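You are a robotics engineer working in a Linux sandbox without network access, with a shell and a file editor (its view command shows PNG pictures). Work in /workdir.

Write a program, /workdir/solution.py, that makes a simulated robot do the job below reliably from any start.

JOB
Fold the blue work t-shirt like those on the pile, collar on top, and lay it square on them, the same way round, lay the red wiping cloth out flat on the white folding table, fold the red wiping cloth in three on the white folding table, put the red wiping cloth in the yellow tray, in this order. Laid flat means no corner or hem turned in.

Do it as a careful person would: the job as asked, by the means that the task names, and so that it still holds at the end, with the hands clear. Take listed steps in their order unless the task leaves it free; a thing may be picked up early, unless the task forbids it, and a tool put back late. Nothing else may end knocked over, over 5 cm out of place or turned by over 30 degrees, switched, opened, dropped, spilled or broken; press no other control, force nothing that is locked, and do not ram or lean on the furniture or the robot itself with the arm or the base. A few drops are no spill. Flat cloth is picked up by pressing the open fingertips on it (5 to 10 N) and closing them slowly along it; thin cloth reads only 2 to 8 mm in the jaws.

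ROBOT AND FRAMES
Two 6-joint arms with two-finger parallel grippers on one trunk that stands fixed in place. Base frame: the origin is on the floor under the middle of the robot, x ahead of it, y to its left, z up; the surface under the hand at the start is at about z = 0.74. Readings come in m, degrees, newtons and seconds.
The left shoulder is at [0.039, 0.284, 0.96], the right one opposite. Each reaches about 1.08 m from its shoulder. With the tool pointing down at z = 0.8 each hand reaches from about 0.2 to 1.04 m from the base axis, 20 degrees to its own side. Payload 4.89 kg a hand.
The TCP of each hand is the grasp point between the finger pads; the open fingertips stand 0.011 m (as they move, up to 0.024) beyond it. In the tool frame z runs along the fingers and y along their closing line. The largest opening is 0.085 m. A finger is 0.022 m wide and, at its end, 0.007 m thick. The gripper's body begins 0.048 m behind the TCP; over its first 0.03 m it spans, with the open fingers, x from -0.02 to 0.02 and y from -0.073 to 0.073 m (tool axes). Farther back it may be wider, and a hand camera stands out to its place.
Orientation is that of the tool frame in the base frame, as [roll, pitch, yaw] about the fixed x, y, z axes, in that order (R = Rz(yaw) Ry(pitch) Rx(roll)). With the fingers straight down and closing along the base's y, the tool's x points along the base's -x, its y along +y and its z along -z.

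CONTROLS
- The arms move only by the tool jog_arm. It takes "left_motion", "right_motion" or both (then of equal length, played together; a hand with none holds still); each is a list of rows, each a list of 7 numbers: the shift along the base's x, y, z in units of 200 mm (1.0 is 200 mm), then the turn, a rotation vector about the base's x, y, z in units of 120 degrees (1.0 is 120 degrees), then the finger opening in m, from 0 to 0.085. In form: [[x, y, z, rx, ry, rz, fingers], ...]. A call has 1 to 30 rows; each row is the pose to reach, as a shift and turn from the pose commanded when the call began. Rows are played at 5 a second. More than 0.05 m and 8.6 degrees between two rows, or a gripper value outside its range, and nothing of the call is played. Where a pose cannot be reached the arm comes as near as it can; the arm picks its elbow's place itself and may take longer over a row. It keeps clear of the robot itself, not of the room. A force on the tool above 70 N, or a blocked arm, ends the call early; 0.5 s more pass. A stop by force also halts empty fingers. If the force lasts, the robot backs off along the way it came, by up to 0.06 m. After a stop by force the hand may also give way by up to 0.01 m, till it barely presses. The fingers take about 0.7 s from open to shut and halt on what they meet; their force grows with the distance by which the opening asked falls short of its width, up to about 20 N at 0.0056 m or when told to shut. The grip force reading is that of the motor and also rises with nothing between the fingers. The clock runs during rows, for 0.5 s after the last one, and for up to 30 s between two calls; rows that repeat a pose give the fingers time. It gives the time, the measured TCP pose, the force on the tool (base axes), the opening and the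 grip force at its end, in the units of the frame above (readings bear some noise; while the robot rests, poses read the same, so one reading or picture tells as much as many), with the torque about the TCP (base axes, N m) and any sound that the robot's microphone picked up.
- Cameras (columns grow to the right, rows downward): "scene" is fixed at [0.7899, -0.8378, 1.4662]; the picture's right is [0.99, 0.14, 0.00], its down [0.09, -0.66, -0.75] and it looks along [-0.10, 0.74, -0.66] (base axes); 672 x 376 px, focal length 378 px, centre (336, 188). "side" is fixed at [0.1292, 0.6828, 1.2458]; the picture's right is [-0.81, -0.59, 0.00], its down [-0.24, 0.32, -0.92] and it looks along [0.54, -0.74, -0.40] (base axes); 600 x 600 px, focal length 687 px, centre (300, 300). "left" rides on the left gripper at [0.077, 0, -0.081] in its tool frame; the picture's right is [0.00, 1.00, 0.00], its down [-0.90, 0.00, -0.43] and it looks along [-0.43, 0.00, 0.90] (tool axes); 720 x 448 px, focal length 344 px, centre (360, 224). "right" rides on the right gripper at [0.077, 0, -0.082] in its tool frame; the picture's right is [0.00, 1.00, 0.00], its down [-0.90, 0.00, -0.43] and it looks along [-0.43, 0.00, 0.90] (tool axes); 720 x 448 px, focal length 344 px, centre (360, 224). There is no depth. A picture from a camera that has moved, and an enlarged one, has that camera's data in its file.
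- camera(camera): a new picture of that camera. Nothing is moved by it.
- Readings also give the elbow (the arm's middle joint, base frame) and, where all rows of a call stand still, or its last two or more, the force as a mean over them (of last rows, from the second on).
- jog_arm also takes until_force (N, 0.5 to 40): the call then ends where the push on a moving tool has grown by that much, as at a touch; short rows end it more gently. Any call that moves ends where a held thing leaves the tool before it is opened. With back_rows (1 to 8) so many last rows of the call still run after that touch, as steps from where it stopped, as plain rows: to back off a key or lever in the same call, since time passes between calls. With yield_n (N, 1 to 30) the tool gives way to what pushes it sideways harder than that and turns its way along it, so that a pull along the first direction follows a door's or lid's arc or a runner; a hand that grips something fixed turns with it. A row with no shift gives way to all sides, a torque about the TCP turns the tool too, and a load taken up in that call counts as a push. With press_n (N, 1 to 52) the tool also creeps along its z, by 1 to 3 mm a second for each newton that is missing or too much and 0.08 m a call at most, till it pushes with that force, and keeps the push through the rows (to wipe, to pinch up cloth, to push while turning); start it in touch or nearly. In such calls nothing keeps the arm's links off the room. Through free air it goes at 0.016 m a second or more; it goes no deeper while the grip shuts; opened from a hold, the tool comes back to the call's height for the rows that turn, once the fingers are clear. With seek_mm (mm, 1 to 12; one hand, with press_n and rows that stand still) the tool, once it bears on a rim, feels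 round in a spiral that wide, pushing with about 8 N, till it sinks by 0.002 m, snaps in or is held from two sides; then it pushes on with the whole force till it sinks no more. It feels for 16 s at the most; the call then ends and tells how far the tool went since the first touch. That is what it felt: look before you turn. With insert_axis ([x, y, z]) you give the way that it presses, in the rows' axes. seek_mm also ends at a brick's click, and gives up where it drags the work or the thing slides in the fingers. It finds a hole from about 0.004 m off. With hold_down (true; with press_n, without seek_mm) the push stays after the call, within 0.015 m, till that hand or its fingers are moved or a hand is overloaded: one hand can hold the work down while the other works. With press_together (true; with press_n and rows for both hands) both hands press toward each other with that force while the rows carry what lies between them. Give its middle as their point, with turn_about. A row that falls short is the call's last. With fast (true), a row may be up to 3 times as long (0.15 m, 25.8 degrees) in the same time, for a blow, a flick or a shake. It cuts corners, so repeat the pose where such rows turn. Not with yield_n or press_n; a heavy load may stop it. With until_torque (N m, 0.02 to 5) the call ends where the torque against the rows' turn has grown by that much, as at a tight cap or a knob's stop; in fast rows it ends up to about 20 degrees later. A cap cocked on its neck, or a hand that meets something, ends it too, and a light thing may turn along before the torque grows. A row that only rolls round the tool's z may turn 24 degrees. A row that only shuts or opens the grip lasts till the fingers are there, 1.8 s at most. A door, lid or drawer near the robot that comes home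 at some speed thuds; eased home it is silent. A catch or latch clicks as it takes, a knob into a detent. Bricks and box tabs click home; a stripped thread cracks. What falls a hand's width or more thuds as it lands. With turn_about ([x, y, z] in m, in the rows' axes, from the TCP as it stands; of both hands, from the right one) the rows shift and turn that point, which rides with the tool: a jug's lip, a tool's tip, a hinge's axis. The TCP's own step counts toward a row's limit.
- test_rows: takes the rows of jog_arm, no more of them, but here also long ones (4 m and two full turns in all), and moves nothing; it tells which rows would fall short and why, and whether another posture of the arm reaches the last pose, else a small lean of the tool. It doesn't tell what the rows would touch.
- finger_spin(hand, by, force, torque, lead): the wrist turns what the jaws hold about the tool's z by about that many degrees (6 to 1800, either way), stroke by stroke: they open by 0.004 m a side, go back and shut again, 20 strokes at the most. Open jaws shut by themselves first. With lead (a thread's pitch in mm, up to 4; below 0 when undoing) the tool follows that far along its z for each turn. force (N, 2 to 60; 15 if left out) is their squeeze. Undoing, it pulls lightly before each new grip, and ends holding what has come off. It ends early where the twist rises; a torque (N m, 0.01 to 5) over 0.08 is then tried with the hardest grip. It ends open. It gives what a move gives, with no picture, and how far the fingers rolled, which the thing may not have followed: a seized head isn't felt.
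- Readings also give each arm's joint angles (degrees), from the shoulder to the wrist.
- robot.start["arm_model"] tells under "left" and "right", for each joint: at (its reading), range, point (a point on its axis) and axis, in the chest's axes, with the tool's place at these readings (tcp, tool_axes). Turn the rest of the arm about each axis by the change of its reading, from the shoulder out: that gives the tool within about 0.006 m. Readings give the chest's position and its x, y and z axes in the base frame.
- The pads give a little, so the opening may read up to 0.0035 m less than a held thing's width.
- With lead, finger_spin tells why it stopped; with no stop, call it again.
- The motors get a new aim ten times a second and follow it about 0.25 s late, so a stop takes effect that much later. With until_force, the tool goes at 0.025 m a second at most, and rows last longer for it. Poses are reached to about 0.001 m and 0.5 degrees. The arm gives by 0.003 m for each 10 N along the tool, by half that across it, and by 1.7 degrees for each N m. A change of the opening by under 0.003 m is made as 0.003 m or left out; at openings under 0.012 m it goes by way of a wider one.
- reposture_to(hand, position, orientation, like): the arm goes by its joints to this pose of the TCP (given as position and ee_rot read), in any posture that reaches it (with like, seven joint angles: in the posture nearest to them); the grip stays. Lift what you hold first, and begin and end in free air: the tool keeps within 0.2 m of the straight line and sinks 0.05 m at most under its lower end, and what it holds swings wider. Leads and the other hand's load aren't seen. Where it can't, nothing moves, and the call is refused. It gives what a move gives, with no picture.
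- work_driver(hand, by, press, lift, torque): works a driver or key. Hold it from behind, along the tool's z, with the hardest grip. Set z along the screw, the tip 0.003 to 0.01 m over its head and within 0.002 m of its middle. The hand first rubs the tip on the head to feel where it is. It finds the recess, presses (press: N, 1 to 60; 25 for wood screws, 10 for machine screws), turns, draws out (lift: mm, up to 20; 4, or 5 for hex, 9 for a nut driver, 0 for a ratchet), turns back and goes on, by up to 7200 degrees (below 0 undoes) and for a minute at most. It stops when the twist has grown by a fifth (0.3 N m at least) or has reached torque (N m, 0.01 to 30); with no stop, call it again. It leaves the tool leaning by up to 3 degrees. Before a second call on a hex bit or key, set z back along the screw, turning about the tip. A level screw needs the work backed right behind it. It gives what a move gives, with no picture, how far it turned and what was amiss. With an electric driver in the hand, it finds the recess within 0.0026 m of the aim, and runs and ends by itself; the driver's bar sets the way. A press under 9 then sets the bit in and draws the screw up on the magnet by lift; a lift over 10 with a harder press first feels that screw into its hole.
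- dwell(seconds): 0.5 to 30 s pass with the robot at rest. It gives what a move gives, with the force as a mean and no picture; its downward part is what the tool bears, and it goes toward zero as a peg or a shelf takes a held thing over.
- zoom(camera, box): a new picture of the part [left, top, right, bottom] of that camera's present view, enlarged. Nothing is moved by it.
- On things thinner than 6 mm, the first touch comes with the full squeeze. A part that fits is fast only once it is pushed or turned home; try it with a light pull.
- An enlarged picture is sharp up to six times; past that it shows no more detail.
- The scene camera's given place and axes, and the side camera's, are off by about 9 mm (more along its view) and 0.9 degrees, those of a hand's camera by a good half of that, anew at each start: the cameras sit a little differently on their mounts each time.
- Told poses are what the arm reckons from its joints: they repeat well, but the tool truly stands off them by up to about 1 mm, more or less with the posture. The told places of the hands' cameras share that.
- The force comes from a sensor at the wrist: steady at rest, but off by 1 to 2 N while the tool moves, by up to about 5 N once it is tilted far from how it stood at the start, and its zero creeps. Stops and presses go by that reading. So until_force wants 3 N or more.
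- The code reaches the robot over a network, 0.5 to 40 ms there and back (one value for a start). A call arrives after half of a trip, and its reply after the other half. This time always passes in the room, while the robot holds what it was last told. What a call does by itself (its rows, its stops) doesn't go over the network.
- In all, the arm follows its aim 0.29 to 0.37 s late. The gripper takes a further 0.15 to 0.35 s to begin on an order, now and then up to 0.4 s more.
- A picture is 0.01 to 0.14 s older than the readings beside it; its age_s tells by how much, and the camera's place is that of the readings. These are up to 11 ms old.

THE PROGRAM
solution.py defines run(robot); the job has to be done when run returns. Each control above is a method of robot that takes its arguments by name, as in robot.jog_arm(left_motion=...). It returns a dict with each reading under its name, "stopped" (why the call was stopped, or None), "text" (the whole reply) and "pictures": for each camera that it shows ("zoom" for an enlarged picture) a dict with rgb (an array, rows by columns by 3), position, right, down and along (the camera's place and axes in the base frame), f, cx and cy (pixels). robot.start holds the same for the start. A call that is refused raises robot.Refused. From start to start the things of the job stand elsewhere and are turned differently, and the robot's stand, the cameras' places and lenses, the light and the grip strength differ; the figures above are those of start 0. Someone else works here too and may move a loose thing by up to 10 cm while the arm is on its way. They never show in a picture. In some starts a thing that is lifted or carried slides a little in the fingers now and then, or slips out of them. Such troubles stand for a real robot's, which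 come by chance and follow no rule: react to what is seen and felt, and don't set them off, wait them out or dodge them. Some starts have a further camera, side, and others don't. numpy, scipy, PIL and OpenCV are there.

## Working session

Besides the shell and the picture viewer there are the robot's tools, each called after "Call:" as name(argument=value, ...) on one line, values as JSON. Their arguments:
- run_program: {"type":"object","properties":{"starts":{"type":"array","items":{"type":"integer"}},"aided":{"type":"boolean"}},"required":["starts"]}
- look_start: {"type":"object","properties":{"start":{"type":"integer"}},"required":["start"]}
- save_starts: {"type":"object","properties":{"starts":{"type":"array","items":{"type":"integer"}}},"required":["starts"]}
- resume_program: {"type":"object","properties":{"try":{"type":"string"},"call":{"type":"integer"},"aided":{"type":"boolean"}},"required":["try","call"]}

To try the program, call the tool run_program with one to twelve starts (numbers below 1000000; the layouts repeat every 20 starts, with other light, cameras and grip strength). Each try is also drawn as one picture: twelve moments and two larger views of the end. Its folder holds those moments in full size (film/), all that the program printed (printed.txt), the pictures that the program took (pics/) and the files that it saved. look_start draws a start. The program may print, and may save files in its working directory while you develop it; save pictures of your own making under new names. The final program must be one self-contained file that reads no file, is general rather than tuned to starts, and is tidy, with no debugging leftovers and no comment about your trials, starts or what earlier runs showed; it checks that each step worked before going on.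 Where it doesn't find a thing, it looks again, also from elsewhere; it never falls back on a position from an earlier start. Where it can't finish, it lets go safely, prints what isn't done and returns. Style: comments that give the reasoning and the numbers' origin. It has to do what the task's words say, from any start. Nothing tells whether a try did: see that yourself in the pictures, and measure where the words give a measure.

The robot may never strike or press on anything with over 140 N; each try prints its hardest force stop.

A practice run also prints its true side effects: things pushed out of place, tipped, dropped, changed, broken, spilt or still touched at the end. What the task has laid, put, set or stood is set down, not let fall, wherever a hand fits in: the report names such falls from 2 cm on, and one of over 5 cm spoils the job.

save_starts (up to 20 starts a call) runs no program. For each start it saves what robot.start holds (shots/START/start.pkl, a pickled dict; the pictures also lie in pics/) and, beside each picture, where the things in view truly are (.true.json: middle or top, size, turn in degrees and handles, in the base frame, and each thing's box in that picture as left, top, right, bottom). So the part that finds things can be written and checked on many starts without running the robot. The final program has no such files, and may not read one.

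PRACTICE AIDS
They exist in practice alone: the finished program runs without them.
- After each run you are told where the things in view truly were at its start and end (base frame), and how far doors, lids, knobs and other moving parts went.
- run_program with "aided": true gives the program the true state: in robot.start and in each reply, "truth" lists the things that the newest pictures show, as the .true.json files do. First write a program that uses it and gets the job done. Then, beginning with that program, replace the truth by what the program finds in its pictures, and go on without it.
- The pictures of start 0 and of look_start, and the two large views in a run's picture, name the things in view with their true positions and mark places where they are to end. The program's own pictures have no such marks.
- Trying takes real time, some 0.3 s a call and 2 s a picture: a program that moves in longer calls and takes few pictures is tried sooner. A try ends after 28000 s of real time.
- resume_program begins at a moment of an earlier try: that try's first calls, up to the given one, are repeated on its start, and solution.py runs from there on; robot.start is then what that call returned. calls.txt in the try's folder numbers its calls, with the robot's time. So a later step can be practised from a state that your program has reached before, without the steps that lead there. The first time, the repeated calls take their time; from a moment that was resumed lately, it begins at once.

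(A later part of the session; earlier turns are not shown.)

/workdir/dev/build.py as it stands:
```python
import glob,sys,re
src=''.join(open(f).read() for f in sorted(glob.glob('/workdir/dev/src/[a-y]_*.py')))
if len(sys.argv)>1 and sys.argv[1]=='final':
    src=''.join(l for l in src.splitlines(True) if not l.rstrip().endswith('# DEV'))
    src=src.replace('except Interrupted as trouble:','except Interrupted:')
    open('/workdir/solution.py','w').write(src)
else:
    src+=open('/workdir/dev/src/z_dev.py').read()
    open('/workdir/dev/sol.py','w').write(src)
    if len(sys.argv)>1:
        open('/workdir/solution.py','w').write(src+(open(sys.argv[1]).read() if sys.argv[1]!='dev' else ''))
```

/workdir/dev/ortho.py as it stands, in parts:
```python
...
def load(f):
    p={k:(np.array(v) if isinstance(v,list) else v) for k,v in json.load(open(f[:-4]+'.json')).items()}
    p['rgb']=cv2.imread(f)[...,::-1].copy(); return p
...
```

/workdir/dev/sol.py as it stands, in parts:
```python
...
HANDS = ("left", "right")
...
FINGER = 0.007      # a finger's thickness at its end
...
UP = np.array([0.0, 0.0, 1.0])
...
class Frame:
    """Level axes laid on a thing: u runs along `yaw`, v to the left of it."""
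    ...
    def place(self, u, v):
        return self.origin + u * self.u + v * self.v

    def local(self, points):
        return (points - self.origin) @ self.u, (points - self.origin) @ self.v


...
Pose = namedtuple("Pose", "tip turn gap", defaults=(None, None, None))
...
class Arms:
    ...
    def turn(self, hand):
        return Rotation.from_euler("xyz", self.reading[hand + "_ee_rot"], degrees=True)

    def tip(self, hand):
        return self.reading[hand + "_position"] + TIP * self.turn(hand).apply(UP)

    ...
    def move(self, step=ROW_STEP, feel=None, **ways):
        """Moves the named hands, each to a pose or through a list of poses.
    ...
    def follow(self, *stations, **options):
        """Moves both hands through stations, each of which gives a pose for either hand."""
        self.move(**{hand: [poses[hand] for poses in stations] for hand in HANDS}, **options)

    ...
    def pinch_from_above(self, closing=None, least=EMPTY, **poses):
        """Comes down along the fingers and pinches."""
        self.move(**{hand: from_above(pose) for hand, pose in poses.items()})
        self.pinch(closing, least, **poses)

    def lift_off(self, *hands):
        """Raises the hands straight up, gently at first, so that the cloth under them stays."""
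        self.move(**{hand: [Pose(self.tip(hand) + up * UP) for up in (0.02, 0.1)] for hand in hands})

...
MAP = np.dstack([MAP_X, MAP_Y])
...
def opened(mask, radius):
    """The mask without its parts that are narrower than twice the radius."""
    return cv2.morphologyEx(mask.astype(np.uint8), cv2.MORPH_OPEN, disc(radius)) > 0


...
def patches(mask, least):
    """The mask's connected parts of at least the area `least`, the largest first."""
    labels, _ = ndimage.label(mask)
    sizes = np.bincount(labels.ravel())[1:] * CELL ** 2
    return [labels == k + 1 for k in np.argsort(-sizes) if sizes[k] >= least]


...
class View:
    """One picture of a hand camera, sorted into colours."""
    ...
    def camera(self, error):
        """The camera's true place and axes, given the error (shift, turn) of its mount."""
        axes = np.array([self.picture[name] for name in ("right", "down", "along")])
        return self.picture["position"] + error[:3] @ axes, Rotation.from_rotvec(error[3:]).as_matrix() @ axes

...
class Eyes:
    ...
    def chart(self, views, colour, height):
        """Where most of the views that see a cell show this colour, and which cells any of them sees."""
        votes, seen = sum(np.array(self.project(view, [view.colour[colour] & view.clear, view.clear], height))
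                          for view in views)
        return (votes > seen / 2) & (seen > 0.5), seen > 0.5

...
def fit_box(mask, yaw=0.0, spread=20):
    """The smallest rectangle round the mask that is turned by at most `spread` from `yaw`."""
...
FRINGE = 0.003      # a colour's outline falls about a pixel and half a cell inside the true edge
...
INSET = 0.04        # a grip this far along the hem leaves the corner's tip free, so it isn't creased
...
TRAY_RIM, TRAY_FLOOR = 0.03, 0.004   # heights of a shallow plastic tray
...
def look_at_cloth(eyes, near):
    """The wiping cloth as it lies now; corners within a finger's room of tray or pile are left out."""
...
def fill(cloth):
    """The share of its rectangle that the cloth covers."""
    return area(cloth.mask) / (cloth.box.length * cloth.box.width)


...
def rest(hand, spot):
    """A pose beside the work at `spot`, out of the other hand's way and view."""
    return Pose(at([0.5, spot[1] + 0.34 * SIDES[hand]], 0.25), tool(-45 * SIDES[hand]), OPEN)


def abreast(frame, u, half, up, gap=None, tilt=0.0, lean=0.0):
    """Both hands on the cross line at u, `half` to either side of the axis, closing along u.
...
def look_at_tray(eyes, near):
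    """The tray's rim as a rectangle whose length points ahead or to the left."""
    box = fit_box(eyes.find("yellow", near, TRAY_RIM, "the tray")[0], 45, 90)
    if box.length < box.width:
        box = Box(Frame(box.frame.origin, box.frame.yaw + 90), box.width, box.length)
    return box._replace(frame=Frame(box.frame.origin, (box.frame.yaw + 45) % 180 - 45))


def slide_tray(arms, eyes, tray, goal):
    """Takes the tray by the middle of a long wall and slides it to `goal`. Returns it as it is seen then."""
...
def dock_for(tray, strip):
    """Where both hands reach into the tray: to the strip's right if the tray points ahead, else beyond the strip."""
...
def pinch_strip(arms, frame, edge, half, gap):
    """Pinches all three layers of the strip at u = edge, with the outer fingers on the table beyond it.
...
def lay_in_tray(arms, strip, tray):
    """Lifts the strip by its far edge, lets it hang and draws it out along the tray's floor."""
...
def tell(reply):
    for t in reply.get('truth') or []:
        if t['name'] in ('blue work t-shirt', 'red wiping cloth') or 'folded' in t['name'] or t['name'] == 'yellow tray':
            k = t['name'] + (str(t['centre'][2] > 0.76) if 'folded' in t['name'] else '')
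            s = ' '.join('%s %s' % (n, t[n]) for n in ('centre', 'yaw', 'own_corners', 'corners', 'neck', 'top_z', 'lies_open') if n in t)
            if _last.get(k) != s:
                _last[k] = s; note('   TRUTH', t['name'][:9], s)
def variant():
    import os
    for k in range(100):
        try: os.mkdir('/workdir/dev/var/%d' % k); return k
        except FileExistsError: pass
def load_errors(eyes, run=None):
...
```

View /workdir/dev/m.png

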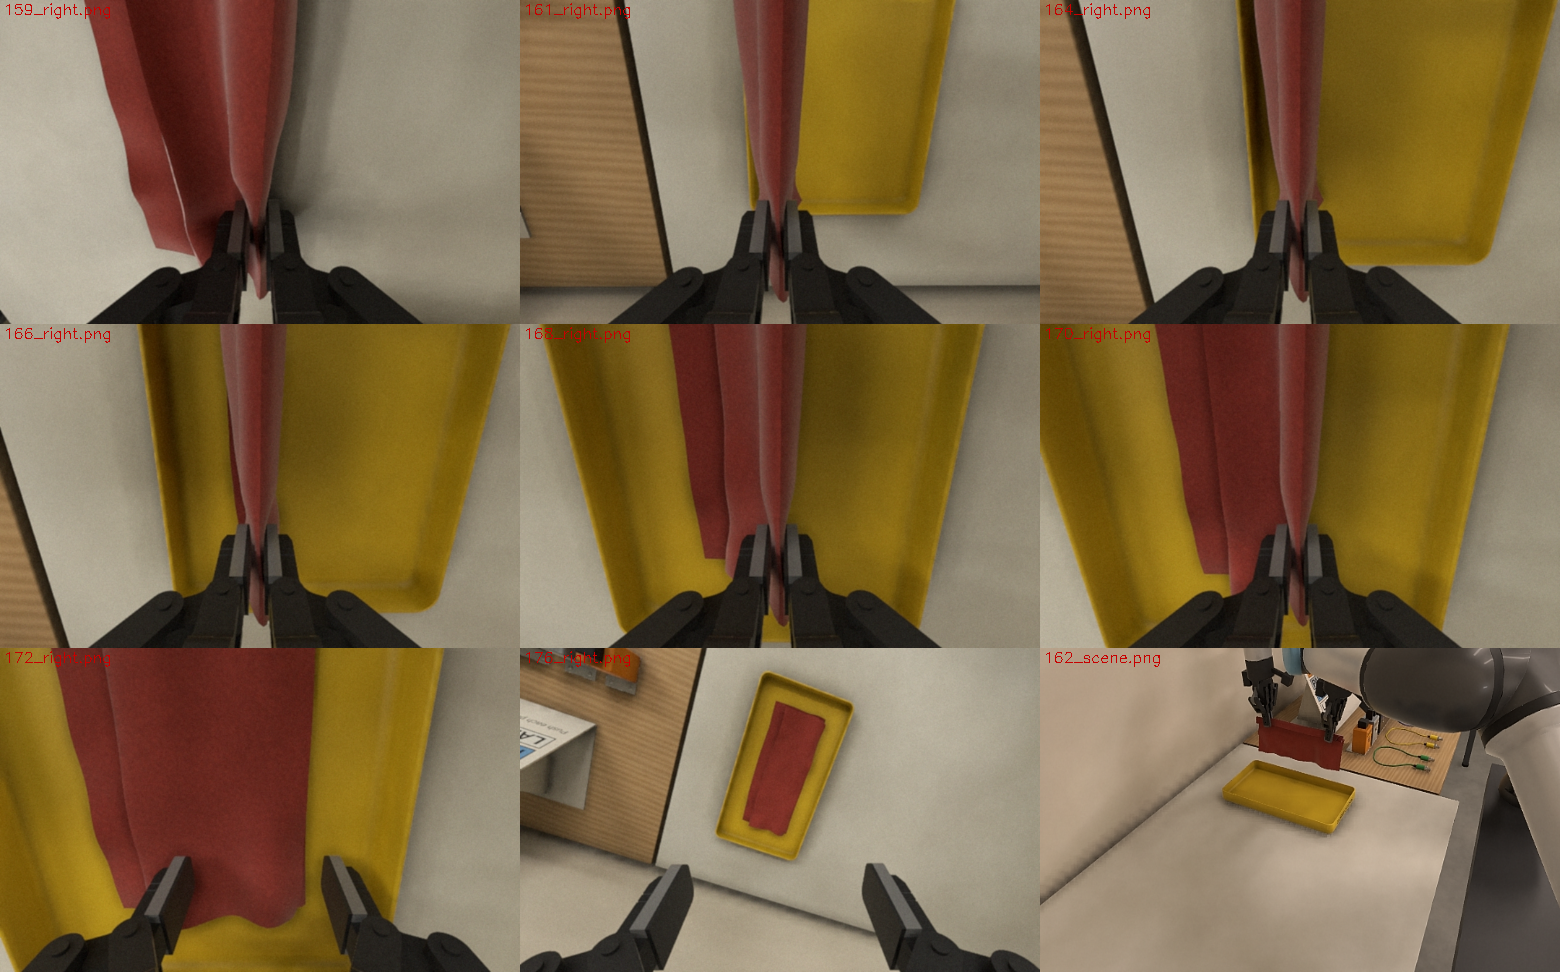

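```bash
cd /workdir/dev; cat ortho.py | head -12; for s in 402 404 407 410; do ls ../runs/093_start$s/pics/*right.png | tail -6 | tr '\n' ' '; echo; done
cat > e21.py <<'E'

import sys, glob, os
sys.path.insert(0, '/workdir/dev')
from ortho import load
def boxes(eyes):
    start = os.getcwd().split('_')[-1]
    fs = sorted(glob.glob('/workdir/runs/093_%s/pics/*right.png' % start))
    def mask(f, colour, h):
        view = View('right', load(f)); m, _ = eyes.chart([view], colour, h)
        bodies = patches(opened(ndimage.binary_fill_holes(m), 0.01), 0.008)
        return next(p for p in patches(ndimage.binary_fill_holes(m), 0) if p[bodies[0]].any())
    strip = fit_box(mask(fs[-4], 'red', 0.003), 0, 45)
    eyes.find = lambda *a: (mask(fs[-5], 'yellow', TRAY_RIM), None)
    tray = look_at_tray(eyes, None)
    del eyes.find
    return strip, tray

@guarded
def run(arms, eyes):
    load_errors(eyes)
    k = variant(); name = VARS[k % len(VARS)]
    strip, tray = boxes(eyes)
    frame, half, gap = strip.frame, strip.width / 2 - INSET, 0.065
    depth = strip.length + 2 * FRINGE
    edge = depth / 2 + 0.006 - gap / 2
    pinch_strip(arms, frame, edge, half, gap)
    turned = tray.frame.yaw < 45
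    goal = Frame(tray.frame.origin, tray.frame.yaw + (90 if turned else -90))
    goal = Frame(goal.place(-0.016, 0), goal.yaw)
    def station(place, u, up, gap=None):
        return abreast(place, u, half + 0.001, up, gap, lean=8 * turned)
    way = [Frame(frame.origin + share * (goal.origin - frame.origin), frame.yaw + share * (goal.yaw - frame.yaw)) for share in (0.25, 0.5, 0.75, 1)]
    start, hanging = -depth / 2 + 0.015, depth + 0.006 - gap + TRAY_FLOOR
    step = 0.02
    down = [(start, hanging + 0.02), (start + 0.025, hanging - 0.005), (edge - 0.01, 0.03 + TRAY_FLOOR)]
    if name in 'BD':
        start -= 0.025
        down = [(start, hanging + 0.022), (start + 0.035, hanging + 0.008), (start + 0.055, hanging - 0.008), (edge - 0.01, 0.03 + TRAY_FLOOR)]
    if name in 'CD':
        step = 0.008
    arms.follow(station(frame, edge - 0.02, 0.04), station(frame, -0.03, depth + 0.04), *[station(place, start, depth + TRAY_RIM + 0.02) for place in way], step=0.03)
    tell(arms.robot.camera(camera='right'))
    arms.follow(*[station(goal, *d) for d in down], station(goal, edge, 0.012 + TRAY_FLOOR), step=step)
    arms.follow(*[station(goal, edge + 0.015 * share, 0.012 + TRAY_FLOOR, gap * share) for share in np.linspace(0.25, 1, 6)])
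    arms.lift_off(*HANDS)
    arms.move(left=rest('left', strip.frame.origin))
    c = look_at_cloth(eyes, tray.frame.origin)
    print(name, 'fill %.3f' % fill(c), 'u', np.round(np.percentile(goal.local(MAP[c.mask])[0] - 0.016, [0, 100]), 3))
VARS = 'ABCD'
E
rm -rf var/*; python3 build.py e21.py
```

```text
import json,cv2,numpy as np,sys
def load(f):
    p={k:(np.array(v) if isinstance(v,list) else v) for k,v in json.load(open(f[:-4]+'.json')).items()}
    p['rgb']=cv2.imread(f)[...,::-1].copy(); return p
def ortho(p,x0,x1,y0,y1,z=0.742,res=0.001):
    xs=np.arange(x1,x0,-res); ys=np.arange(y1,y0,-res)
    X,Y=np.meshgrid(xs,ys,indexing='ij')
    D=np.stack([X,Y,np.full_like(X,z)],-1)-p['position']
    d=np.maximum(D@p['along'],1e-3)
    u=p['cx']+p['f']*(D@p['right'])/d-.5; v=p['cy']+p['f']*(D@p['down'])/d-.5
    return cv2.remap(p['rgb'],u.astype('f4'),v.astype('f4'),cv2.INTER_LINEAR)
def grid(im,x0,x1,y0,y1,res,step=0.1):
../runs/093_start402/pics/154_right.png ../runs/093_start402/pics/161_right.png ../runs/093_start402/pics/164_right.png ../runs/093_start402/pics/176_right.png ../runs/093_start402/pics/183_right.png ../runs/093_start402/pics/185_right.png 
../runs/093_start404/pics/189_right.png ../runs/093_start404/pics/197_right.png ../runs/093_start404/pics/199_right.png ../runs/093_start404/pics/211_right.png ../runs/093_start404/pics/218_right.png ../runs/093_start404/pics/220_right.png 
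../runs/093_start407/pics/137_right.png ../runs/093_start407/pics/144_right.png ../runs/093_start407/pics/147_right.png ../runs/093_start407/pics/158_right.png ../runs/093_start407/pics/166_right.png ../runs/093_start407/pics/168_right.png 
../runs/093_start410/pics/144_right.png ../runs/093_start410/pics/151_right.png ../runs/093_start410/pics/154_right.png ../runs/093_start410/pics/166_right.png ../runs/093_start410/pics/173_right.png ../runs/093_start410/pics/175_right.png 
```

Call:
resume_program(try="093_start407", call=116, aided=true)

```text
start 407: the program ran to its end; ended at 294 s after 11 calls; force stops 0; side effects: none; picture: runs/095_start407/film.png
truly, at the start (base frame, m): blue work t-shirt middle [0.618, 0.21, 0.742], its own corners (two of the hem, then the upper outer ends) [[0.251, 0.459, 0.742], [0.251, -0.039, 0.742], [0.8, -0.152, 0.741], [0.8, 0.572, 0.741]], the middle of its top edge [0.932, 0.21, 0.742], 100% lying open; red wiping cloth middle [0.482, -0.16, 0.757], its own corners [[0.422, -0.105, 0.741], [0.376, -0.196, 0.741], [0.614, -0.207, 0.773], [0.478, -0.05, 0.741]], 33% lying open; white folding table top [0.605, 0.212, 0.74], turned 90.0 degrees; wiper tray top [0.755, -0.295, 0.744], turned -90.0 degrees; yellow tray middle [0.755, -0.295, 0.755], turned -90.0 degrees
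truly, at the end (base frame, m): blue work t-shirt middle [0.405, 0.65, 0.793], its own corners (two of the hem, then the upper outer ends) [[0.541, 0.768, 0.781], [0.551, 0.625, 0.791], [0.473, 0.666, 0.785], [0.472, 0.669, 0.795]], the middle of its top edge [0.576, 0.667, 0.781], 28% lying open; red wiping cloth middle [0.682, -0.187, 0.747], its own corners [[0.814, -0.135, 0.746], [0.559, -0.145, 0.757], [0.551, -0.254, 0.745], [0.812, -0.234, 0.745]], 38% lying open; white folding table top [0.605, 0.212, 0.74], turned 90.0 degrees; wiper tray top [0.679, -0.197, 0.744], turned -90.0 degrees; folded blue t-shirt middle [0.425, 0.644, 0.769], turned -84.0 degrees; folded blue t-shirt middle [0.43, 0.649, 0.75], turned -86.0 degrees; yellow tray middle [0.679, -0.197, 0.755], turned -90.0 degrees
A fill 0.946 u [-0.053  0.063]
```

Call:
resume_program(try="093_start407", call=116, aided=true)

```text
start 407: the program ran to its end; ended at 293 s after 11 calls; force stops 0; side effects: none; picture: runs/096_start407/film.png
truly, at the start (base frame, m): blue work t-shirt middle [0.618, 0.21, 0.742], its own corners (two of the hem, then the upper outer ends) [[0.251, 0.459, 0.742], [0.251, -0.039, 0.742], [0.8, -0.152, 0.741], [0.8, 0.572, 0.741]], the middle of its top edge [0.932, 0.21, 0.742], 100% lying open; red wiping cloth middle [0.482, -0.16, 0.757], its own corners [[0.422, -0.105, 0.741], [0.376, -0.196, 0.741], [0.614, -0.207, 0.773], [0.478, -0.05, 0.741]], 33% lying open; white folding table top [0.605, 0.212, 0.74], turned 90.0 degrees; wiper tray top [0.755, -0.295, 0.744], turned -90.0 degrees; yellow tray middle [0.755, -0.295, 0.755], turned -90.0 degrees
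truly, at the end (base frame, m): blue work t-shirt middle [0.405, 0.65, 0.793], its own corners (two of the hem, then the upper outer ends) [[0.541, 0.768, 0.781], [0.551, 0.625, 0.791], [0.473, 0.666, 0.785], [0.472, 0.669, 0.795]], the middle of its top edge [0.576, 0.667, 0.781], 28% lying open; red wiping cloth middle [0.683, -0.187, 0.749], its own corners [[0.813, -0.142, 0.753], [0.56, -0.147, 0.759], [0.557, -0.257, 0.745], [0.765, -0.199, 0.747]], 36% lying open; white folding table top [0.605, 0.212, 0.74], turned 90.0 degrees; wiper tray top [0.679, -0.197, 0.744], turned -90.0 degrees; folded blue t-shirt middle [0.425, 0.644, 0.769], turned -84.0 degrees; folded blue t-shirt middle [0.43, 0.649, 0.75], turned -86.0 degrees; yellow tray middle [0.679, -0.197, 0.755], turned -90.0 degrees
B fill 0.899 u [-0.055  0.055]
```

```bash
cd /workdir/runs; for r in 095 096; do echo == $r; cat ${r}_start407/log.txt | cut -c1-230 | grep -v "blue work\|folded\|yellow tr\|errors"; done; python3 - <<'E'
import cv2,glob,numpy as np
fs=[f for r in ('095','096') for f in sorted(glob.glob(r+'*/pics/*right.png'))[-2:]]
ims=[cv2.imread(f) for f in fs]
for im,f in zip(ims,fs): cv2.putText(im,f,(3,14),0,0.5,(0,0,200),1)
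cv2.imwrite('/workdir/dev/m.png',np.vstack([np.hstack(ims[i:i+2]) for i in range(0,4,2)]))
E
```

```text
== 095
267.5 real   4 rows 21 l [0.49  0.157 0.771] err 0.001 F [0.2, 0.0, -0.3] gap 0.0655 r [ 0.487 -0.031  0.77 ] err 0.001 F [0.0, 0.1, 0.1] gap 0.0644   
268.5 real   1 rows  2 l [0.489 0.157 0.74 ] err 0.001 F [-0.1, -0.2, 0.0] gap 0.0655 r [ 0.488 -0.031  0.74 ] err 0.001 F [-0.1, 0.3, 0.2] gap 0.0644   
275.9 real  34 rows 15 l [0.491 0.156 0.741] err 0.002 F [1.0, -0.9, 6.7] gap 0.0064 r [ 0.489 -0.03   0.743] err 0.003 F [1.0, 1.8, 9.4] gap 0.0109 {'press_n': 7, 'insert_axis': [0, 0, -1]}  
gaps 0.006 0.011
281.6 real  26 rows 25 l [ 0.584 -0.255  0.903] err 0.004 F [2.5, -0.3, -0.8] gap 0.0059 r [ 0.773 -0.258  0.903] err 0.005 F [-2.3, 0.2, 0.0] gap 0.0064   
   TRUTH red wipin centre [0.678, -0.257, 0.89] own_corners [[0.813, -0.254, 0.906], [0.558, -0.24, 0.912], [0.549, -0.25, 0.824], [0.803, -0.234, 0.833]] corners [[0.547, -0.249, 0.901], [0.544, -0.265, 0.916], [0.808, -0.276, 0.
284.6 real  20 rows 12 l [ 0.586 -0.182  0.758] err 0.002 F [4.9, 0.2, 0.1] gap 0.0059 r [ 0.776 -0.182  0.757] err 0.002 F [-4.4, -1.2, 4.1] gap 0.0064   
286.4 real   8 rows  6 l [ 0.585 -0.166  0.749] err 0.002 F [0.5, 0.1, 0.6] gap 0.0655 r [ 0.774 -0.165  0.749] err 0.002 F [0.2, 0.1, -0.1] gap 0.0652   
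287.8 real   3 rows  3 l [ 0.584 -0.166  0.849] err 0.001 F [0.1, 0.3, -0.5] gap 0.0655 r [ 0.774 -0.165  0.849] err 0.000 F [-0.1, 0.1, -0.4] gap 0.0652   
291.2 real   4 rows 14 l [0.5   0.403 0.99 ] err 0.000 F [0.0, 0.2, -0.4] gap 0.0829   
293.8 real   3 rows  9 r [ 0.684 -0.196  1.161] err 0.001 F [0.1, 0.2, -0.5] gap 0.0832   
cloth [ 0.684 -0.192] area 0.0266 box 2.5 0.265 0.106 fill 0.946 shade 0 corners
blunt
== 096
267.4 real   4 rows 21 l [0.49  0.157 0.771] err 0.000 F [0.2, -0.1, 0.0] gap 0.0652 r [ 0.487 -0.031  0.771] err 0.000 F [0.1, 0.0, 0.0] gap 0.0655   
268.5 real   1 rows  2 l [0.489 0.157 0.74 ] err 0.001 F [-0.2, -0.1, -0.2] gap 0.0652 r [ 0.487 -0.032  0.74 ] err 0.001 F [-0.3, 0.2, 0.0] gap 0.0655   
274.4 real  28 rows 15 l [0.491 0.157 0.741] err 0.002 F [0.9, -0.6, 6.1] gap 0.0067 r [ 0.488 -0.03   0.743] err 0.004 F [-0.4, 3.0, 10.6] gap 0.0095 {'press_n': 7, 'insert_axis': [0, 0, -1]}  
gaps 0.007 0.009
280.2 real  29 rows 26 l [ 0.584 -0.28   0.904] err 0.003 F [2.2, 0.1, -0.5] gap 0.0064 r [ 0.774 -0.283  0.903] err 0.005 F [-2.3, -0.1, 0.3] gap 0.0053   
   TRUTH red wipin centre [0.679, -0.283, 0.892] own_corners [[0.812, -0.279, 0.904], [0.559, -0.266, 0.913], [0.554, -0.279, 0.822], [0.795, -0.255, 0.84]] corners [[0.547, -0.273, 0.904], [0.55, -0.3, 0.87], [0.805, -0.31, 0.863
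283.5 real  17 rows 13 l [ 0.585 -0.181  0.756] err 0.001 F [3.1, -0.1, -0.2] gap 0.0064 r [ 0.776 -0.18   0.757] err 0.001 F [-3.6, -0.5, 3.7] gap 0.0053   
285.3 real   9 rows  6 l [ 0.586 -0.167  0.75 ] err 0.001 F [0.1, -0.2, -0.4] gap 0.0655 r [ 0.774 -0.167  0.749] err 0.001 F [-0.2, -0.1, -0.2] gap 0.0647   
286.7 real   3 rows  3 l [ 0.585 -0.167  0.85 ] err 0.001 F [0.3, -0.2, -0.8] gap 0.0655 r [ 0.774 -0.166  0.85 ] err 0.001 F [-0.2, 0.5, -0.7] gap 0.0647   
290.1 real   3 rows 14 l [0.499 0.403 0.99 ] err 0.001 F [0.5, -0.5, -0.4] gap 0.0829   
292.6 real   2 rows  9 r [ 0.684 -0.195  1.161] err 0.001 F [0.3, 0.1, -0.4] gap 0.0832   
cloth [ 0.688 -0.192] area 0.0253 box 3.5 0.266 0.106 fill 0.899 shade 0 corners
blunt
```

View /workdir/dev/m.png

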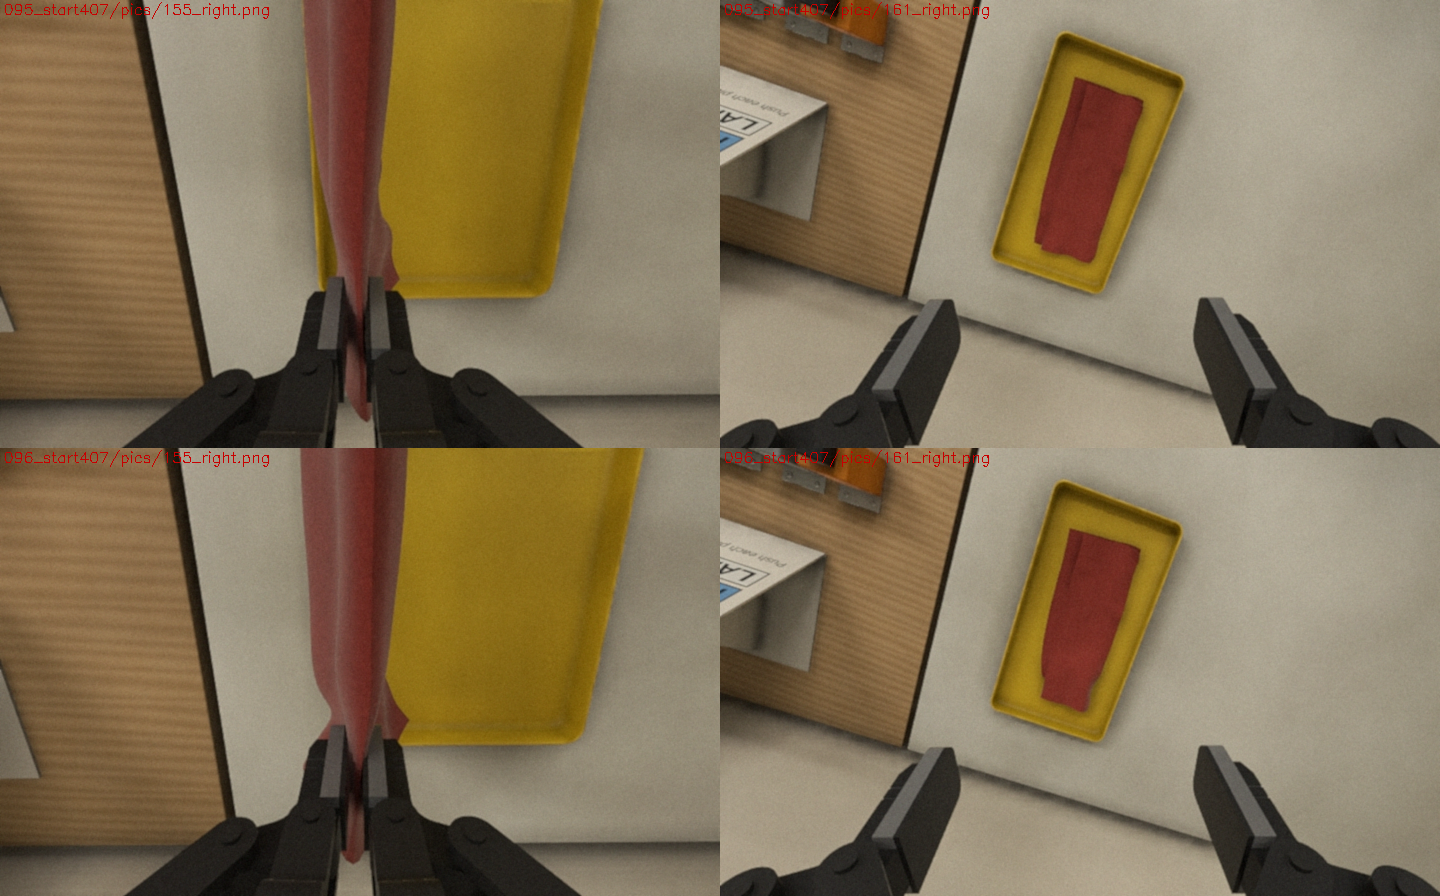

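```bash
cd /workdir/dev; python3 - <<'E'
s=open('e21.py').read()
s=s.replace("@guarded\ndef run(",'''def pinch_strip(arms, frame, edge, half, gap, lean=0):
    closing = {hand: [] for hand in HANDS}
    for left_open in np.linspace(gap, 0, 6)[1:]:
        for hand, pose in abreast(frame, edge, half, 0, tilt=np.degrees(0.0025 / (left_open + 2 * FINGER)), lean=lean).items():
            closing[hand] += [Pose(turn=pose.turn), Pose(gap=left_open)]
    arms.pinch_from_above(closing, 0.0045, **abreast(frame, edge, half, 0.008, gap, tilt=2, lean=lean))
    print('gaps', arms.gap('left'), arms.gap('right'))

@guarded
def run(''')
s=s.replace("    pinch_strip(arms, frame, edge, half, gap)\n","    pinch_strip(arms, frame, edge, half, gap, dict(E=8, F=13).get(name, 0))\n")
s=s.replace("    tell(arms.robot.camera(camera='right'))\n","""    r = arms.robot.camera(camera='right')
    cs = np.array([t for t in r['truth'] if t['name'] == 'red wiping cloth'][0]['own_corners'])
    print('hanging', [(round(goal.local(c[:2])[0] - start, 3), round(goal.local(c[:2])[1], 3), round(c[2] - arms.tip('left')[2], 3)) for c in cs[np.argsort(cs[:, 2])[:2]]], arms.gap('left'), arms.gap('right'))
""")
s=s.replace("VARS = 'ABCD'","VARS = 'EFEF'\nnp.set_printoptions(legacy='1.25')")
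open('e22.py','w').write(s)
E
rm -rf var/*; python3 build.py e22.py
```

```text
(no output)
```

Call:
resume_program(try="093_start407", call=116, aided=true)

```text
start 407: the program ran to its end; ended at 294 s after 11 calls; force stops 0; side effects: none; picture: runs/097_start407/film.png
truly, at the start (base frame, m): blue work t-shirt middle [0.618, 0.21, 0.742], its own corners (two of the hem, then the upper outer ends) [[0.251, 0.459, 0.742], [0.251, -0.039, 0.742], [0.8, -0.152, 0.741], [0.8, 0.572, 0.741]], the middle of its top edge [0.932, 0.21, 0.742], 100% lying open; red wiping cloth middle [0.482, -0.16, 0.757], its own corners [[0.422, -0.105, 0.741], [0.376, -0.196, 0.741], [0.614, -0.207, 0.773], [0.478, -0.05, 0.741]], 33% lying open; white folding table top [0.605, 0.212, 0.74], turned 90.0 degrees; wiper tray top [0.755, -0.295, 0.744], turned -90.0 degrees; yellow tray middle [0.755, -0.295, 0.755], turned -90.0 degrees
truly, at the end (base frame, m): blue work t-shirt middle [0.405, 0.65, 0.793], its own corners (two of the hem, then the upper outer ends) [[0.541, 0.768, 0.781], [0.551, 0.625, 0.791], [0.473, 0.666, 0.785], [0.472, 0.669, 0.795]], the middle of its top edge [0.576, 0.667, 0.781], 28% lying open; red wiping cloth middle [0.678, -0.194, 0.748], its own corners [[0.808, -0.151, 0.75], [0.554, -0.145, 0.756], [0.546, -0.253, 0.745], [0.77, -0.218, 0.745]], 37% lying open; white folding table top [0.605, 0.212, 0.74], turned 90.0 degrees; wiper tray top [0.679, -0.197, 0.744], turned -90.0 degrees; folded blue t-shirt middle [0.425, 0.644, 0.769], turned -84.0 degrees; folded blue t-shirt middle [0.43, 0.649, 0.75], turned -86.0 degrees; yellow tray middle [0.679, -0.197, 0.755], turned -90.0 degrees
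gaps 0.0112 0.0067
hanging [(-0.008, 0.127, -0.08), (0.03, -0.111, -0.061)] 0.0073 0.0064
E fill 0.924 u [-0.057  0.051]
```

Call:
resume_program(try="093_start407", call=116, aided=true)

```text
start 407: the program ran to its end; ended at 293 s after 11 calls; force stops 0; side effects: none; picture: runs/098_start407/film.png
truly, at the start (base frame, m): blue work t-shirt middle [0.618, 0.21, 0.742], its own corners (two of the hem, then the upper outer ends) [[0.251, 0.459, 0.742], [0.251, -0.039, 0.742], [0.8, -0.152, 0.741], [0.8, 0.572, 0.741]], the middle of its top edge [0.932, 0.21, 0.742], 100% lying open; red wiping cloth middle [0.482, -0.16, 0.757], its own corners [[0.422, -0.105, 0.741], [0.376, -0.196, 0.741], [0.614, -0.207, 0.773], [0.478, -0.05, 0.741]], 33% lying open; white folding table top [0.605, 0.212, 0.74], turned 90.0 degrees; wiper tray top [0.755, -0.295, 0.744], turned -90.0 degrees; yellow tray middle [0.755, -0.295, 0.755], turned -90.0 degrees
truly, at the end (base frame, m): blue work t-shirt middle [0.405, 0.65, 0.793], its own corners (two of the hem, then the upper outer ends) [[0.541, 0.768, 0.781], [0.551, 0.625, 0.791], [0.473, 0.666, 0.785], [0.472, 0.669, 0.795]], the middle of its top edge [0.576, 0.667, 0.781], 28% lying open; red wiping cloth middle [0.686, -0.189, 0.749], its own corners [[0.814, -0.153, 0.753], [0.558, -0.145, 0.753], [0.557, -0.252, 0.745], [0.817, -0.237, 0.745]], 36% lying open; white folding table top [0.605, 0.212, 0.74], turned 90.0 degrees; wiper tray top [0.679, -0.197, 0.744], turned -90.0 degrees; folded blue t-shirt middle [0.425, 0.644, 0.769], turned -84.0 degrees; folded blue t-shirt middle [0.43, 0.649, 0.75], turned -86.0 degrees; yellow tray middle [0.679, -0.197, 0.755],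 turned -90.0 degrees
gaps 0.0112 0.0109
hanging [(-0.005, 0.127, -0.082), (0.015, -0.126, -0.056)] 0.0073 0.0048
F fill 0.895 u [-0.051  0.053]
```

Call:
resume_program(try="093_start407", call=116, aided=true)

```text
start 407: the program ran to its end; ended at 295 s after 11 calls; force stops 0; side effects: none; picture: runs/099_start407/film.png
truly, at the start (base frame, m): blue work t-shirt middle [0.618, 0.21, 0.742], its own corners (two of the hem, then the upper outer ends) [[0.251, 0.459, 0.742], [0.251, -0.039, 0.742], [0.8, -0.152, 0.741], [0.8, 0.572, 0.741]], the middle of its top edge [0.932, 0.21, 0.742], 100% lying open; red wiping cloth middle [0.482, -0.16, 0.757], its own corners [[0.422, -0.105, 0.741], [0.376, -0.196, 0.741], [0.614, -0.207, 0.773], [0.478, -0.05, 0.741]], 33% lying open; white folding table top [0.605, 0.212, 0.74], turned 90.0 degrees; wiper tray top [0.755, -0.295, 0.744], turned -90.0 degrees; yellow tray middle [0.755, -0.295, 0.755], turned -90.0 degrees
truly, at the end (base frame, m): blue work t-shirt middle [0.405, 0.65, 0.793], its own corners (two of the hem, then the upper outer ends) [[0.541, 0.768, 0.781], [0.551, 0.625, 0.791], [0.473, 0.666, 0.785], [0.472, 0.669, 0.795]], the middle of its top edge [0.576, 0.667, 0.781], 28% lying open; red wiping cloth middle [0.683, -0.191, 0.748], its own corners [[0.812, -0.143, 0.762], [0.558, -0.148, 0.758], [0.553, -0.257, 0.745], [0.816, -0.239, 0.745]], 38% lying open; white folding table top [0.605, 0.212, 0.74], turned 90.0 degrees; wiper tray top [0.679, -0.197, 0.744], turned -90.0 degrees; folded blue t-shirt middle [0.425, 0.644, 0.769], turned -84.0 degrees; folded blue t-shirt middle [0.43, 0.649, 0.75], turned -86.0 degrees; yellow tray middle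 [0.679, -0.197, 0.755], turned -90.0 degrees
gaps 0.0064 0.0092
hanging [(0.008, -0.128, -0.069), (-0.056, 0.122, -0.043)] 0.0048 0.0056
E fill 0.934 u [-0.055  0.055]
```

Call:
resume_program(try="093_start407", call=116, aided=true)

```text
start 407: the program ran to its end; ended at 294 s after 11 calls; force stops 0; side effects: none; picture: runs/100_start407/film.png
truly, at the start (base frame, m): blue work t-shirt middle [0.618, 0.21, 0.742], its own corners (two of the hem, then the upper outer ends) [[0.251, 0.459, 0.742], [0.251, -0.039, 0.742], [0.8, -0.152, 0.741], [0.8, 0.572, 0.741]], the middle of its top edge [0.932, 0.21, 0.742], 100% lying open; red wiping cloth middle [0.482, -0.16, 0.757], its own corners [[0.422, -0.105, 0.741], [0.376, -0.196, 0.741], [0.614, -0.207, 0.773], [0.478, -0.05, 0.741]], 33% lying open; white folding table top [0.605, 0.212, 0.74], turned 90.0 degrees; wiper tray top [0.755, -0.295, 0.744], turned -90.0 degrees; yellow tray middle [0.755, -0.295, 0.755], turned -90.0 degrees
truly, at the end (base frame, m): blue work t-shirt middle [0.405, 0.65, 0.793], its own corners (two of the hem, then the upper outer ends) [[0.541, 0.768, 0.781], [0.551, 0.625, 0.791], [0.473, 0.666, 0.785], [0.472, 0.669, 0.795]], the middle of its top edge [0.576, 0.667, 0.781], 28% lying open; red wiping cloth middle [0.678, -0.193, 0.751], its own corners [[0.807, -0.134, 0.745], [0.559, -0.146, 0.761], [0.54, -0.252, 0.745], [0.784, -0.226, 0.745]], 37% lying open; white folding table top [0.605, 0.212, 0.74], turned 90.0 degrees; wiper tray top [0.679, -0.197, 0.744], turned -90.0 degrees; folded blue t-shirt middle [0.425, 0.644, 0.769], turned -84.0 degrees; folded blue t-shirt middle [0.43, 0.649, 0.75], turned -86.0 degrees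; yellow tray middle [0.679, -0.197, 0.755], turned -90.0 degrees
gaps 0.0073 0.016
hanging [(0.017, -0.105, -0.113), (-0.003, 0.14, -0.075)] 0.0064 0.0112
F fill 0.917 u [-0.051  0.059]
```

```bash
cd /workdir/dev; cp final_candidate3.py ../solution.py; for b in 1 3 5 7; do echo == $b; ls -la --time-style=full-iso src_bak$b | sed -n 4p | cut -c30-80; cat src_bak$b/*.py | awk '/^def fold_in_three/,/^def [a-eg-z]/' | head -24; done; grep -l "crease" e*.py; sed -n 1,60p e16.py | cut -c1-200
```

```text
== 1
83 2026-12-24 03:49:59.690279662 +0000 a_motion.py
def fold_in_three(arms, eyes, cloth, spot):
    box = cloth.box
    third = (box.length + 2 * FRINGE) / 3
    if P['fold'] == 'z':
        line = third / 2 + 0.005
        pivot = -third / 2 + 0.03
        fold_across(arms, box, line, [(pivot + 0.06, 0.04), (pivot, 0.075), (pivot - 0.055, 0.05), (pivot - 0.073, 0.015)], spot)
    for side in (1, -1) if P['fold'] != 'z' else ():
        edge = side * (box.length / 2 + FRINGE)
        if P['fold'] == 'tuck':
            line = edge - side * (third - 0.005)
            way = [(0.02, 0.03), (0.075, 0.09), (0.025, 0.04), (0, 0.018), (-0.015, 0.015)]
        else:
            line = edge - side * 0.028
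            way = [(0.02, 0.03), (0.06, 0.06), (0.11, 0.055), (0.135, 0.035), (0.13, 0.02)]
        fold_across(arms, box, line, [(line - side * inward, up) for inward, up in way], spot)
        cloth = look_at_cloth(eyes, cloth.box.frame.origin)
        box = fit_box(cloth.mask)
    return look_at_cloth(eyes, cloth.box.frame.origin) if P['fold'] == 'z' else cloth


def look_at_tray(eyes, near):
== 3
94 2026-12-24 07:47:35.504774458 +0000 a_motion.py
def fold_in_three(arms, box):
    """Folds the flat cloth like a Z: its far third is carried over the middle one onto the near one."""
    frame, half = box.frame, box.width / 2 - 0.042
    third = (box.length + 2 * FRINGE) / 3
    arms.pinch_from_above(**abreast(frame, box.length / 2 - (box.length + box.width) / 6 - 0.001, half, 0.005, 0.05))
    # The pinched line swings round the lower crease. It is 0.024 m short of a third away from it,
    # since that much of the middle layer is inside the fingers; leaning, they lay this ridge down too.
    crease, radius = -third / 2 + 0.008, third - 0.024
    arc = ((0.7, 0.5 * radius, 0), (0, 0.85 * radius, -12), (-0.7, 0.6 * radius, -23), (-1, 0.018, -35))
    arms.follow(*[abreast(frame, crease + ahead * radius, half + 0.001, up, tilt=tilt) for ahead, up, tilt in arc],
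                step=0.02)
    out = {hand: arms.tip(hand) - 0.04 * arms.turn(hand).apply(UP) for hand in HANDS}
    arms.move(**{hand: [Pose(gap=0.035)] * 3 + [Pose(out[hand]), Pose(out[hand] + 0.08 * UP)] for hand in HANDS})


def is_third(strip, flat, least_fill):
== 5
70 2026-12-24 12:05:52.773669042 +0000 a_motion.py
def fold_in_three(arms, box):
    """Folds the flat cloth like a Z: its far third is carried over the middle one onto the near one."""
    frame, half = box.frame, box.width / 2 - 0.042
    third = (box.length + 2 * FRINGE) / 3
    arms.pinch_from_above(**abreast(frame, box.length / 2 - (box.length + box.width) / 6 - 0.001, half, 0.005, 0.05))
    # The pinched line swings round the lower crease. It is 0.024 m short of a third away from it,
    # since that much of the middle layer is inside the fingers; leaning, they lay this ridge down too.
    crease, radius = -third / 2 + 0.008, third - 0.024
    arc = ((0.7, 0.5 * radius, 0), (0, 0.85 * radius, -12), (-0.7, 0.6 * radius, -23), (-1, 0.018, -35))
    arms.follow(*[abreast(frame, crease + ahead * radius, half + 0.001, up, tilt=tilt) for ahead, up, tilt in arc],
                step=0.02)
    out = {hand: arms.tip(hand) - 0.04 * arms.turn(hand).apply(UP) for hand in HANDS}
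    arms.move(**{hand: [Pose(gap=0.035)] * 3 + [Pose(out[hand]), Pose(out[hand] + 0.08 * UP)] for hand in HANDS})


def is_third(strip, flat, least_fill):
== 7
10 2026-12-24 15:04:42.635856592 +0000 a_motion.py
def fold_in_three(arms, box):
    """Folds the flat cloth like a Z: its far third is carried over the middle one onto the near one."""
    frame, half = box.frame, box.width / 2 - 0.042
    third = (box.length + 2 * FRINGE) / 3
    arms.pinch_from_above(**abreast(frame, box.length / 2 - (box.length + box.width) / 6 - 0.001, half, 0.005, 0.05))
    # The pinched line swings round the lower crease. It is 0.024 m short of a third away from it,
    # since that much of the middle layer is inside the fingers; leaning, they lay this ridge down too.
    crease, radius = -third / 2 + 0.008, third - 0.024
    arc = ((0.7, 0.5 * radius, 0), (0, 0.85 * radius, -12), (-0.65, 0.6 * radius, -23), (-0.9, 0.018, -35))
    arms.follow(*[abreast(frame, crease + ahead * radius, half + 0.001, up, tilt=tilt) for ahead, up, tilt in arc],
                step=0.02)
    out = {hand: arms.tip(hand) - 0.04 * arms.turn(hand).apply(UP) for hand in HANDS}
    arms.move(**{hand: [Pose(gap=0.035)] * 3 + [Pose(out[hand]), Pose(out[hand] + 0.08 * UP)] for hand in HANDS})


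def is_third(strip, flat, least_fill):
e7.py

@guarded
def run(arms, eyes):
    arms.move(right=RIGHT_REST)
    for force, gap, up in ((4, OPEN, 0.006), (7, 0.05, 0.005)):
        for rows in (1, 2, 4, 6, 10):
            g = touching(at((0.55, 0.15), up), tool(), gap)
            arms.move(left=from_above(g)[1]); arms.move(step=0.025, left=g)
            t = arms.reading['clock']; f0 = arms.reading['left_wrist_force'][2]
            arms.move(feel=dict(press_n=force, insert_axis=[0, 0, -1]), left=[Pose()] * rows)
            print(force, rows, 'dt %.1f' % (arms.reading['clock'] - t), 'dz %.4f' % (arms.tip('left')[2] - g.tip[2]), f0, arms.reading['left_wrist_force'][2])
```

```bash
cd /workdir/dev; python3 - <<'E'
import glob
for s in (407,402,410,404):
    d='../runs/093_start%d'%s
    cams=[l.split()[0] for l in open(d+'/calls.txt') if 'camera' in l]
    pics=[f.split('/')[-1] for f in sorted(glob.glob(d+'/pics/*.png')) if '/000_' not in f]
    print(s,len(cams),len(pics),list(zip(cams,pics))[-9:])
E
grep -n -A16 "^def fold_in_three" src/e_tray.py
```

```text
407 31 31 [('88', '114_right.png'), ('97', '125_right.png'), ('105', '134_right.png'), ('107', '137_right.png'), ('114', '144_right.png'), ('116', '147_right.png'), ('126', '158_right.png'), ('133', '166_right.png'), ('135', '168_right.png')]
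402 32 32 [('104', '132_right.png'), ('113', '142_right.png'), ('121', '151_right.png'), ('123', '154_right.png'), ('130', '161_right.png'), ('132', '164_right.png'), ('142', '176_right.png'), ('149', '183_right.png'), ('151', '185_right.png')]
410 31 31 [('94', '121_right.png'), ('103', '132_right.png'), ('111', '141_right.png'), ('113', '144_right.png'), ('120', '151_right.png'), ('122', '154_right.png'), ('132', '166_right.png'), ('139', '173_right.png'), ('141', '175_right.png')]
404 37 37 [('134', '168_right.png'), ('143', '178_right.png'), ('151', '187_right.png'), ('153', '189_right.png'), ('160', '197_right.png'), ('162', '199_right.png'), ('172', '211_right.png'), ('179', '218_right.png'), ('181', '220_right.png')]
5:def fold_in_three(arms, box):
6-    """Folds the flat cloth like a Z: its far third is carried over the middle one onto the near one."""
7-    frame, half = box.frame, box.width / 2 - 0.042
8-    third = (box.length + 2 * FRINGE) / 3
9-    # The upper crease is pinched a little less than a third from the far hem: the ridge takes up the rest.
10-    arms.pinch_from_above(**abreast(frame, box.length / 2 - (box.length + box.width) / 6 - 0.001, half, 0.005, 0.05))
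11-    # The pinched line swings round the lower crease. It is 0.024 m short of a third away from it,
12-    # since that much of the middle layer is inside the fingers; leaning, they lay this ridge down too.
13-    crease, radius = -third / 2 + 0.008, third - 0.024
14-    arc = ((0.7, 0.5 * radius, 0), (0, 0.85 * radius, -12), (-0.65, 0.6 * radius, -23), (-0.9, 0.018, -35))
15-    arms.follow(*[abreast(frame, crease + ahead * radius, half + 0.001, up, tilt=tilt) for ahead, up, tilt in arc],
16-                step=0.02)
17-    # The fingers leave along their own line, so as not to lift the crease.
18-    out = {hand: arms.tip(hand) - 0.04 * arms.turn(hand).apply(UP) for hand in HANDS}
19-    arms.move(**{hand: [Pose(gap=0.035)] * 3 + [Pose(out[hand]), Pose(out[hand] + 0.08 * UP)] for hand in HANDS})
20-
21-
```

```bash
cd /workdir/dev; cat > e23.py <<'E'

def fold_in_three(arms, box, dt, dc, dr):
    frame, half = box.frame, box.width / 2 - 0.042
    third = (box.length + 2 * FRINGE) / 3
    arms.pinch_from_above(**abreast(frame, box.length / 2 - third + dt, half, 0.005, 0.05))
    crease, radius = -third / 2 + dc, third - dr
    arc = ((0.7, 0.5 * radius, 0), (0, 0.85 * radius, -12), (-0.65, 0.6 * radius, -23), (-0.9, 0.018, -35))
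    arms.follow(*[abreast(frame, crease + ahead * radius, half + 0.001, up, tilt=tilt) for ahead, up, tilt in arc], step=0.02)
    out = {hand: arms.tip(hand) - 0.04 * arms.turn(hand).apply(UP) for hand in HANDS}
    arms.move(**{hand: [Pose(gap=0.035)] * 3 + [Pose(out[hand]), Pose(out[hand] + 0.08 * UP)] for hand in HANDS})

@guarded
def run(arms, eyes):
    load_errors(eyes)
    k = variant(); v = VARS[k % len(VARS)]
    t = arms.robot.start['truth']
    c = [x for x in t if x['name'] == 'red wiping cloth'][0]['centre']
    cloth = look_at_cloth(eyes, np.array(c[:2])); flat = cloth.box; spot = flat.frame.origin
    fold_in_three(arms, flat, *v)
    arms.move(left=rest('left', spot))
    cloth = look_at_cloth(eyes, flat.frame.place(-flat.length / 3, 0))
    r = arms.robot.zoom(camera='right', box=[250, 130, 470, 310])
    x = [x for x in r['truth'] if x['name'] == 'red wiping cloth'][0]
    print(v, 'flat %.3f %.3f' % flat[1:], 'strip %.3f %.3f' % cloth.box[1:], 'fill %.3f' % fill(cloth), x['own_corners'], x.get('lies_open'))
    tray = look_at_tray(eyes, np.array([0.755, -0.3]))
    tray = slide_tray(arms, eyes, tray, dock_for(tray, cloth.box))
    lay_in_tray(arms, look_at_cloth(eyes, cloth.box.frame.origin).box, tray)
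    arms.move(left=rest('left', spot))
    c = look_at_cloth(eyes, tray.frame.origin)
    print('in tray %.3f %.3f' % c.box[1:], 'fill %.3f' % fill(c))
VARS = [(0, -0.002, 0.019)]
E
rm -rf var/*; python3 build.py e23.py
```

```text
(no output)
```

Call:
resume_program(try="093_start407", call=97, aided=true)

```text
start 407: the program ran to its end; ended at 299 s after 32 calls; force stops 0; side effects: none; picture: runs/101_start407/film.png
truly, at the start (base frame, m): blue work t-shirt middle [0.618, 0.21, 0.742], its own corners (two of the hem, then the upper outer ends) [[0.251, 0.459, 0.742], [0.251, -0.039, 0.742], [0.8, -0.152, 0.741], [0.8, 0.572, 0.741]], the middle of its top edge [0.932, 0.21, 0.742], 100% lying open; red wiping cloth middle [0.482, -0.16, 0.757], its own corners [[0.422, -0.105, 0.741], [0.376, -0.196, 0.741], [0.614, -0.207, 0.773], [0.478, -0.05, 0.741]], 33% lying open; white folding table top [0.605, 0.212, 0.74], turned 90.0 degrees; wiper tray top [0.755, -0.295, 0.744], turned -90.0 degrees; yellow tray middle [0.755, -0.295, 0.755], turned -90.0 degrees
truly, at the end (base frame, m): blue work t-shirt middle [0.405, 0.65, 0.793], its own corners (two of the hem, then the upper outer ends) [[0.541, 0.768, 0.781], [0.551, 0.625, 0.791], [0.473, 0.666, 0.785], [0.472, 0.669, 0.795]], the middle of its top edge [0.576, 0.667, 0.781], 28% lying open; red wiping cloth middle [0.679, -0.179, 0.749], its own corners [[0.817, -0.147, 0.746], [0.563, -0.14, 0.771], [0.536, -0.208, 0.745], [0.778, -0.225, 0.745]], 36% lying open; white folding table top [0.605, 0.212, 0.74], turned 90.0 degrees; wiper tray top [0.679, -0.197, 0.744], turned -90.0 degrees; folded blue t-shirt middle [0.425, 0.644, 0.769], turned -84.0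 degrees; folded blue t-shirt middle [0.43, 0.649, 0.75], turned -86.0 degrees; yellow tray middle [0.679, -0.197, 0.755], turned -90.0 degrees
(0, -0.002, 0.019) flat 0.293 0.263 strip 0.109 0.271 fill 0.907 [[0.496, -0.072, 0.742], [0.484, 0.188, 0.764], [0.409, 0.204, 0.741], [0.386, -0.059, 0.741]] 0.37
in tray 0.272 0.101 fill 0.898
```

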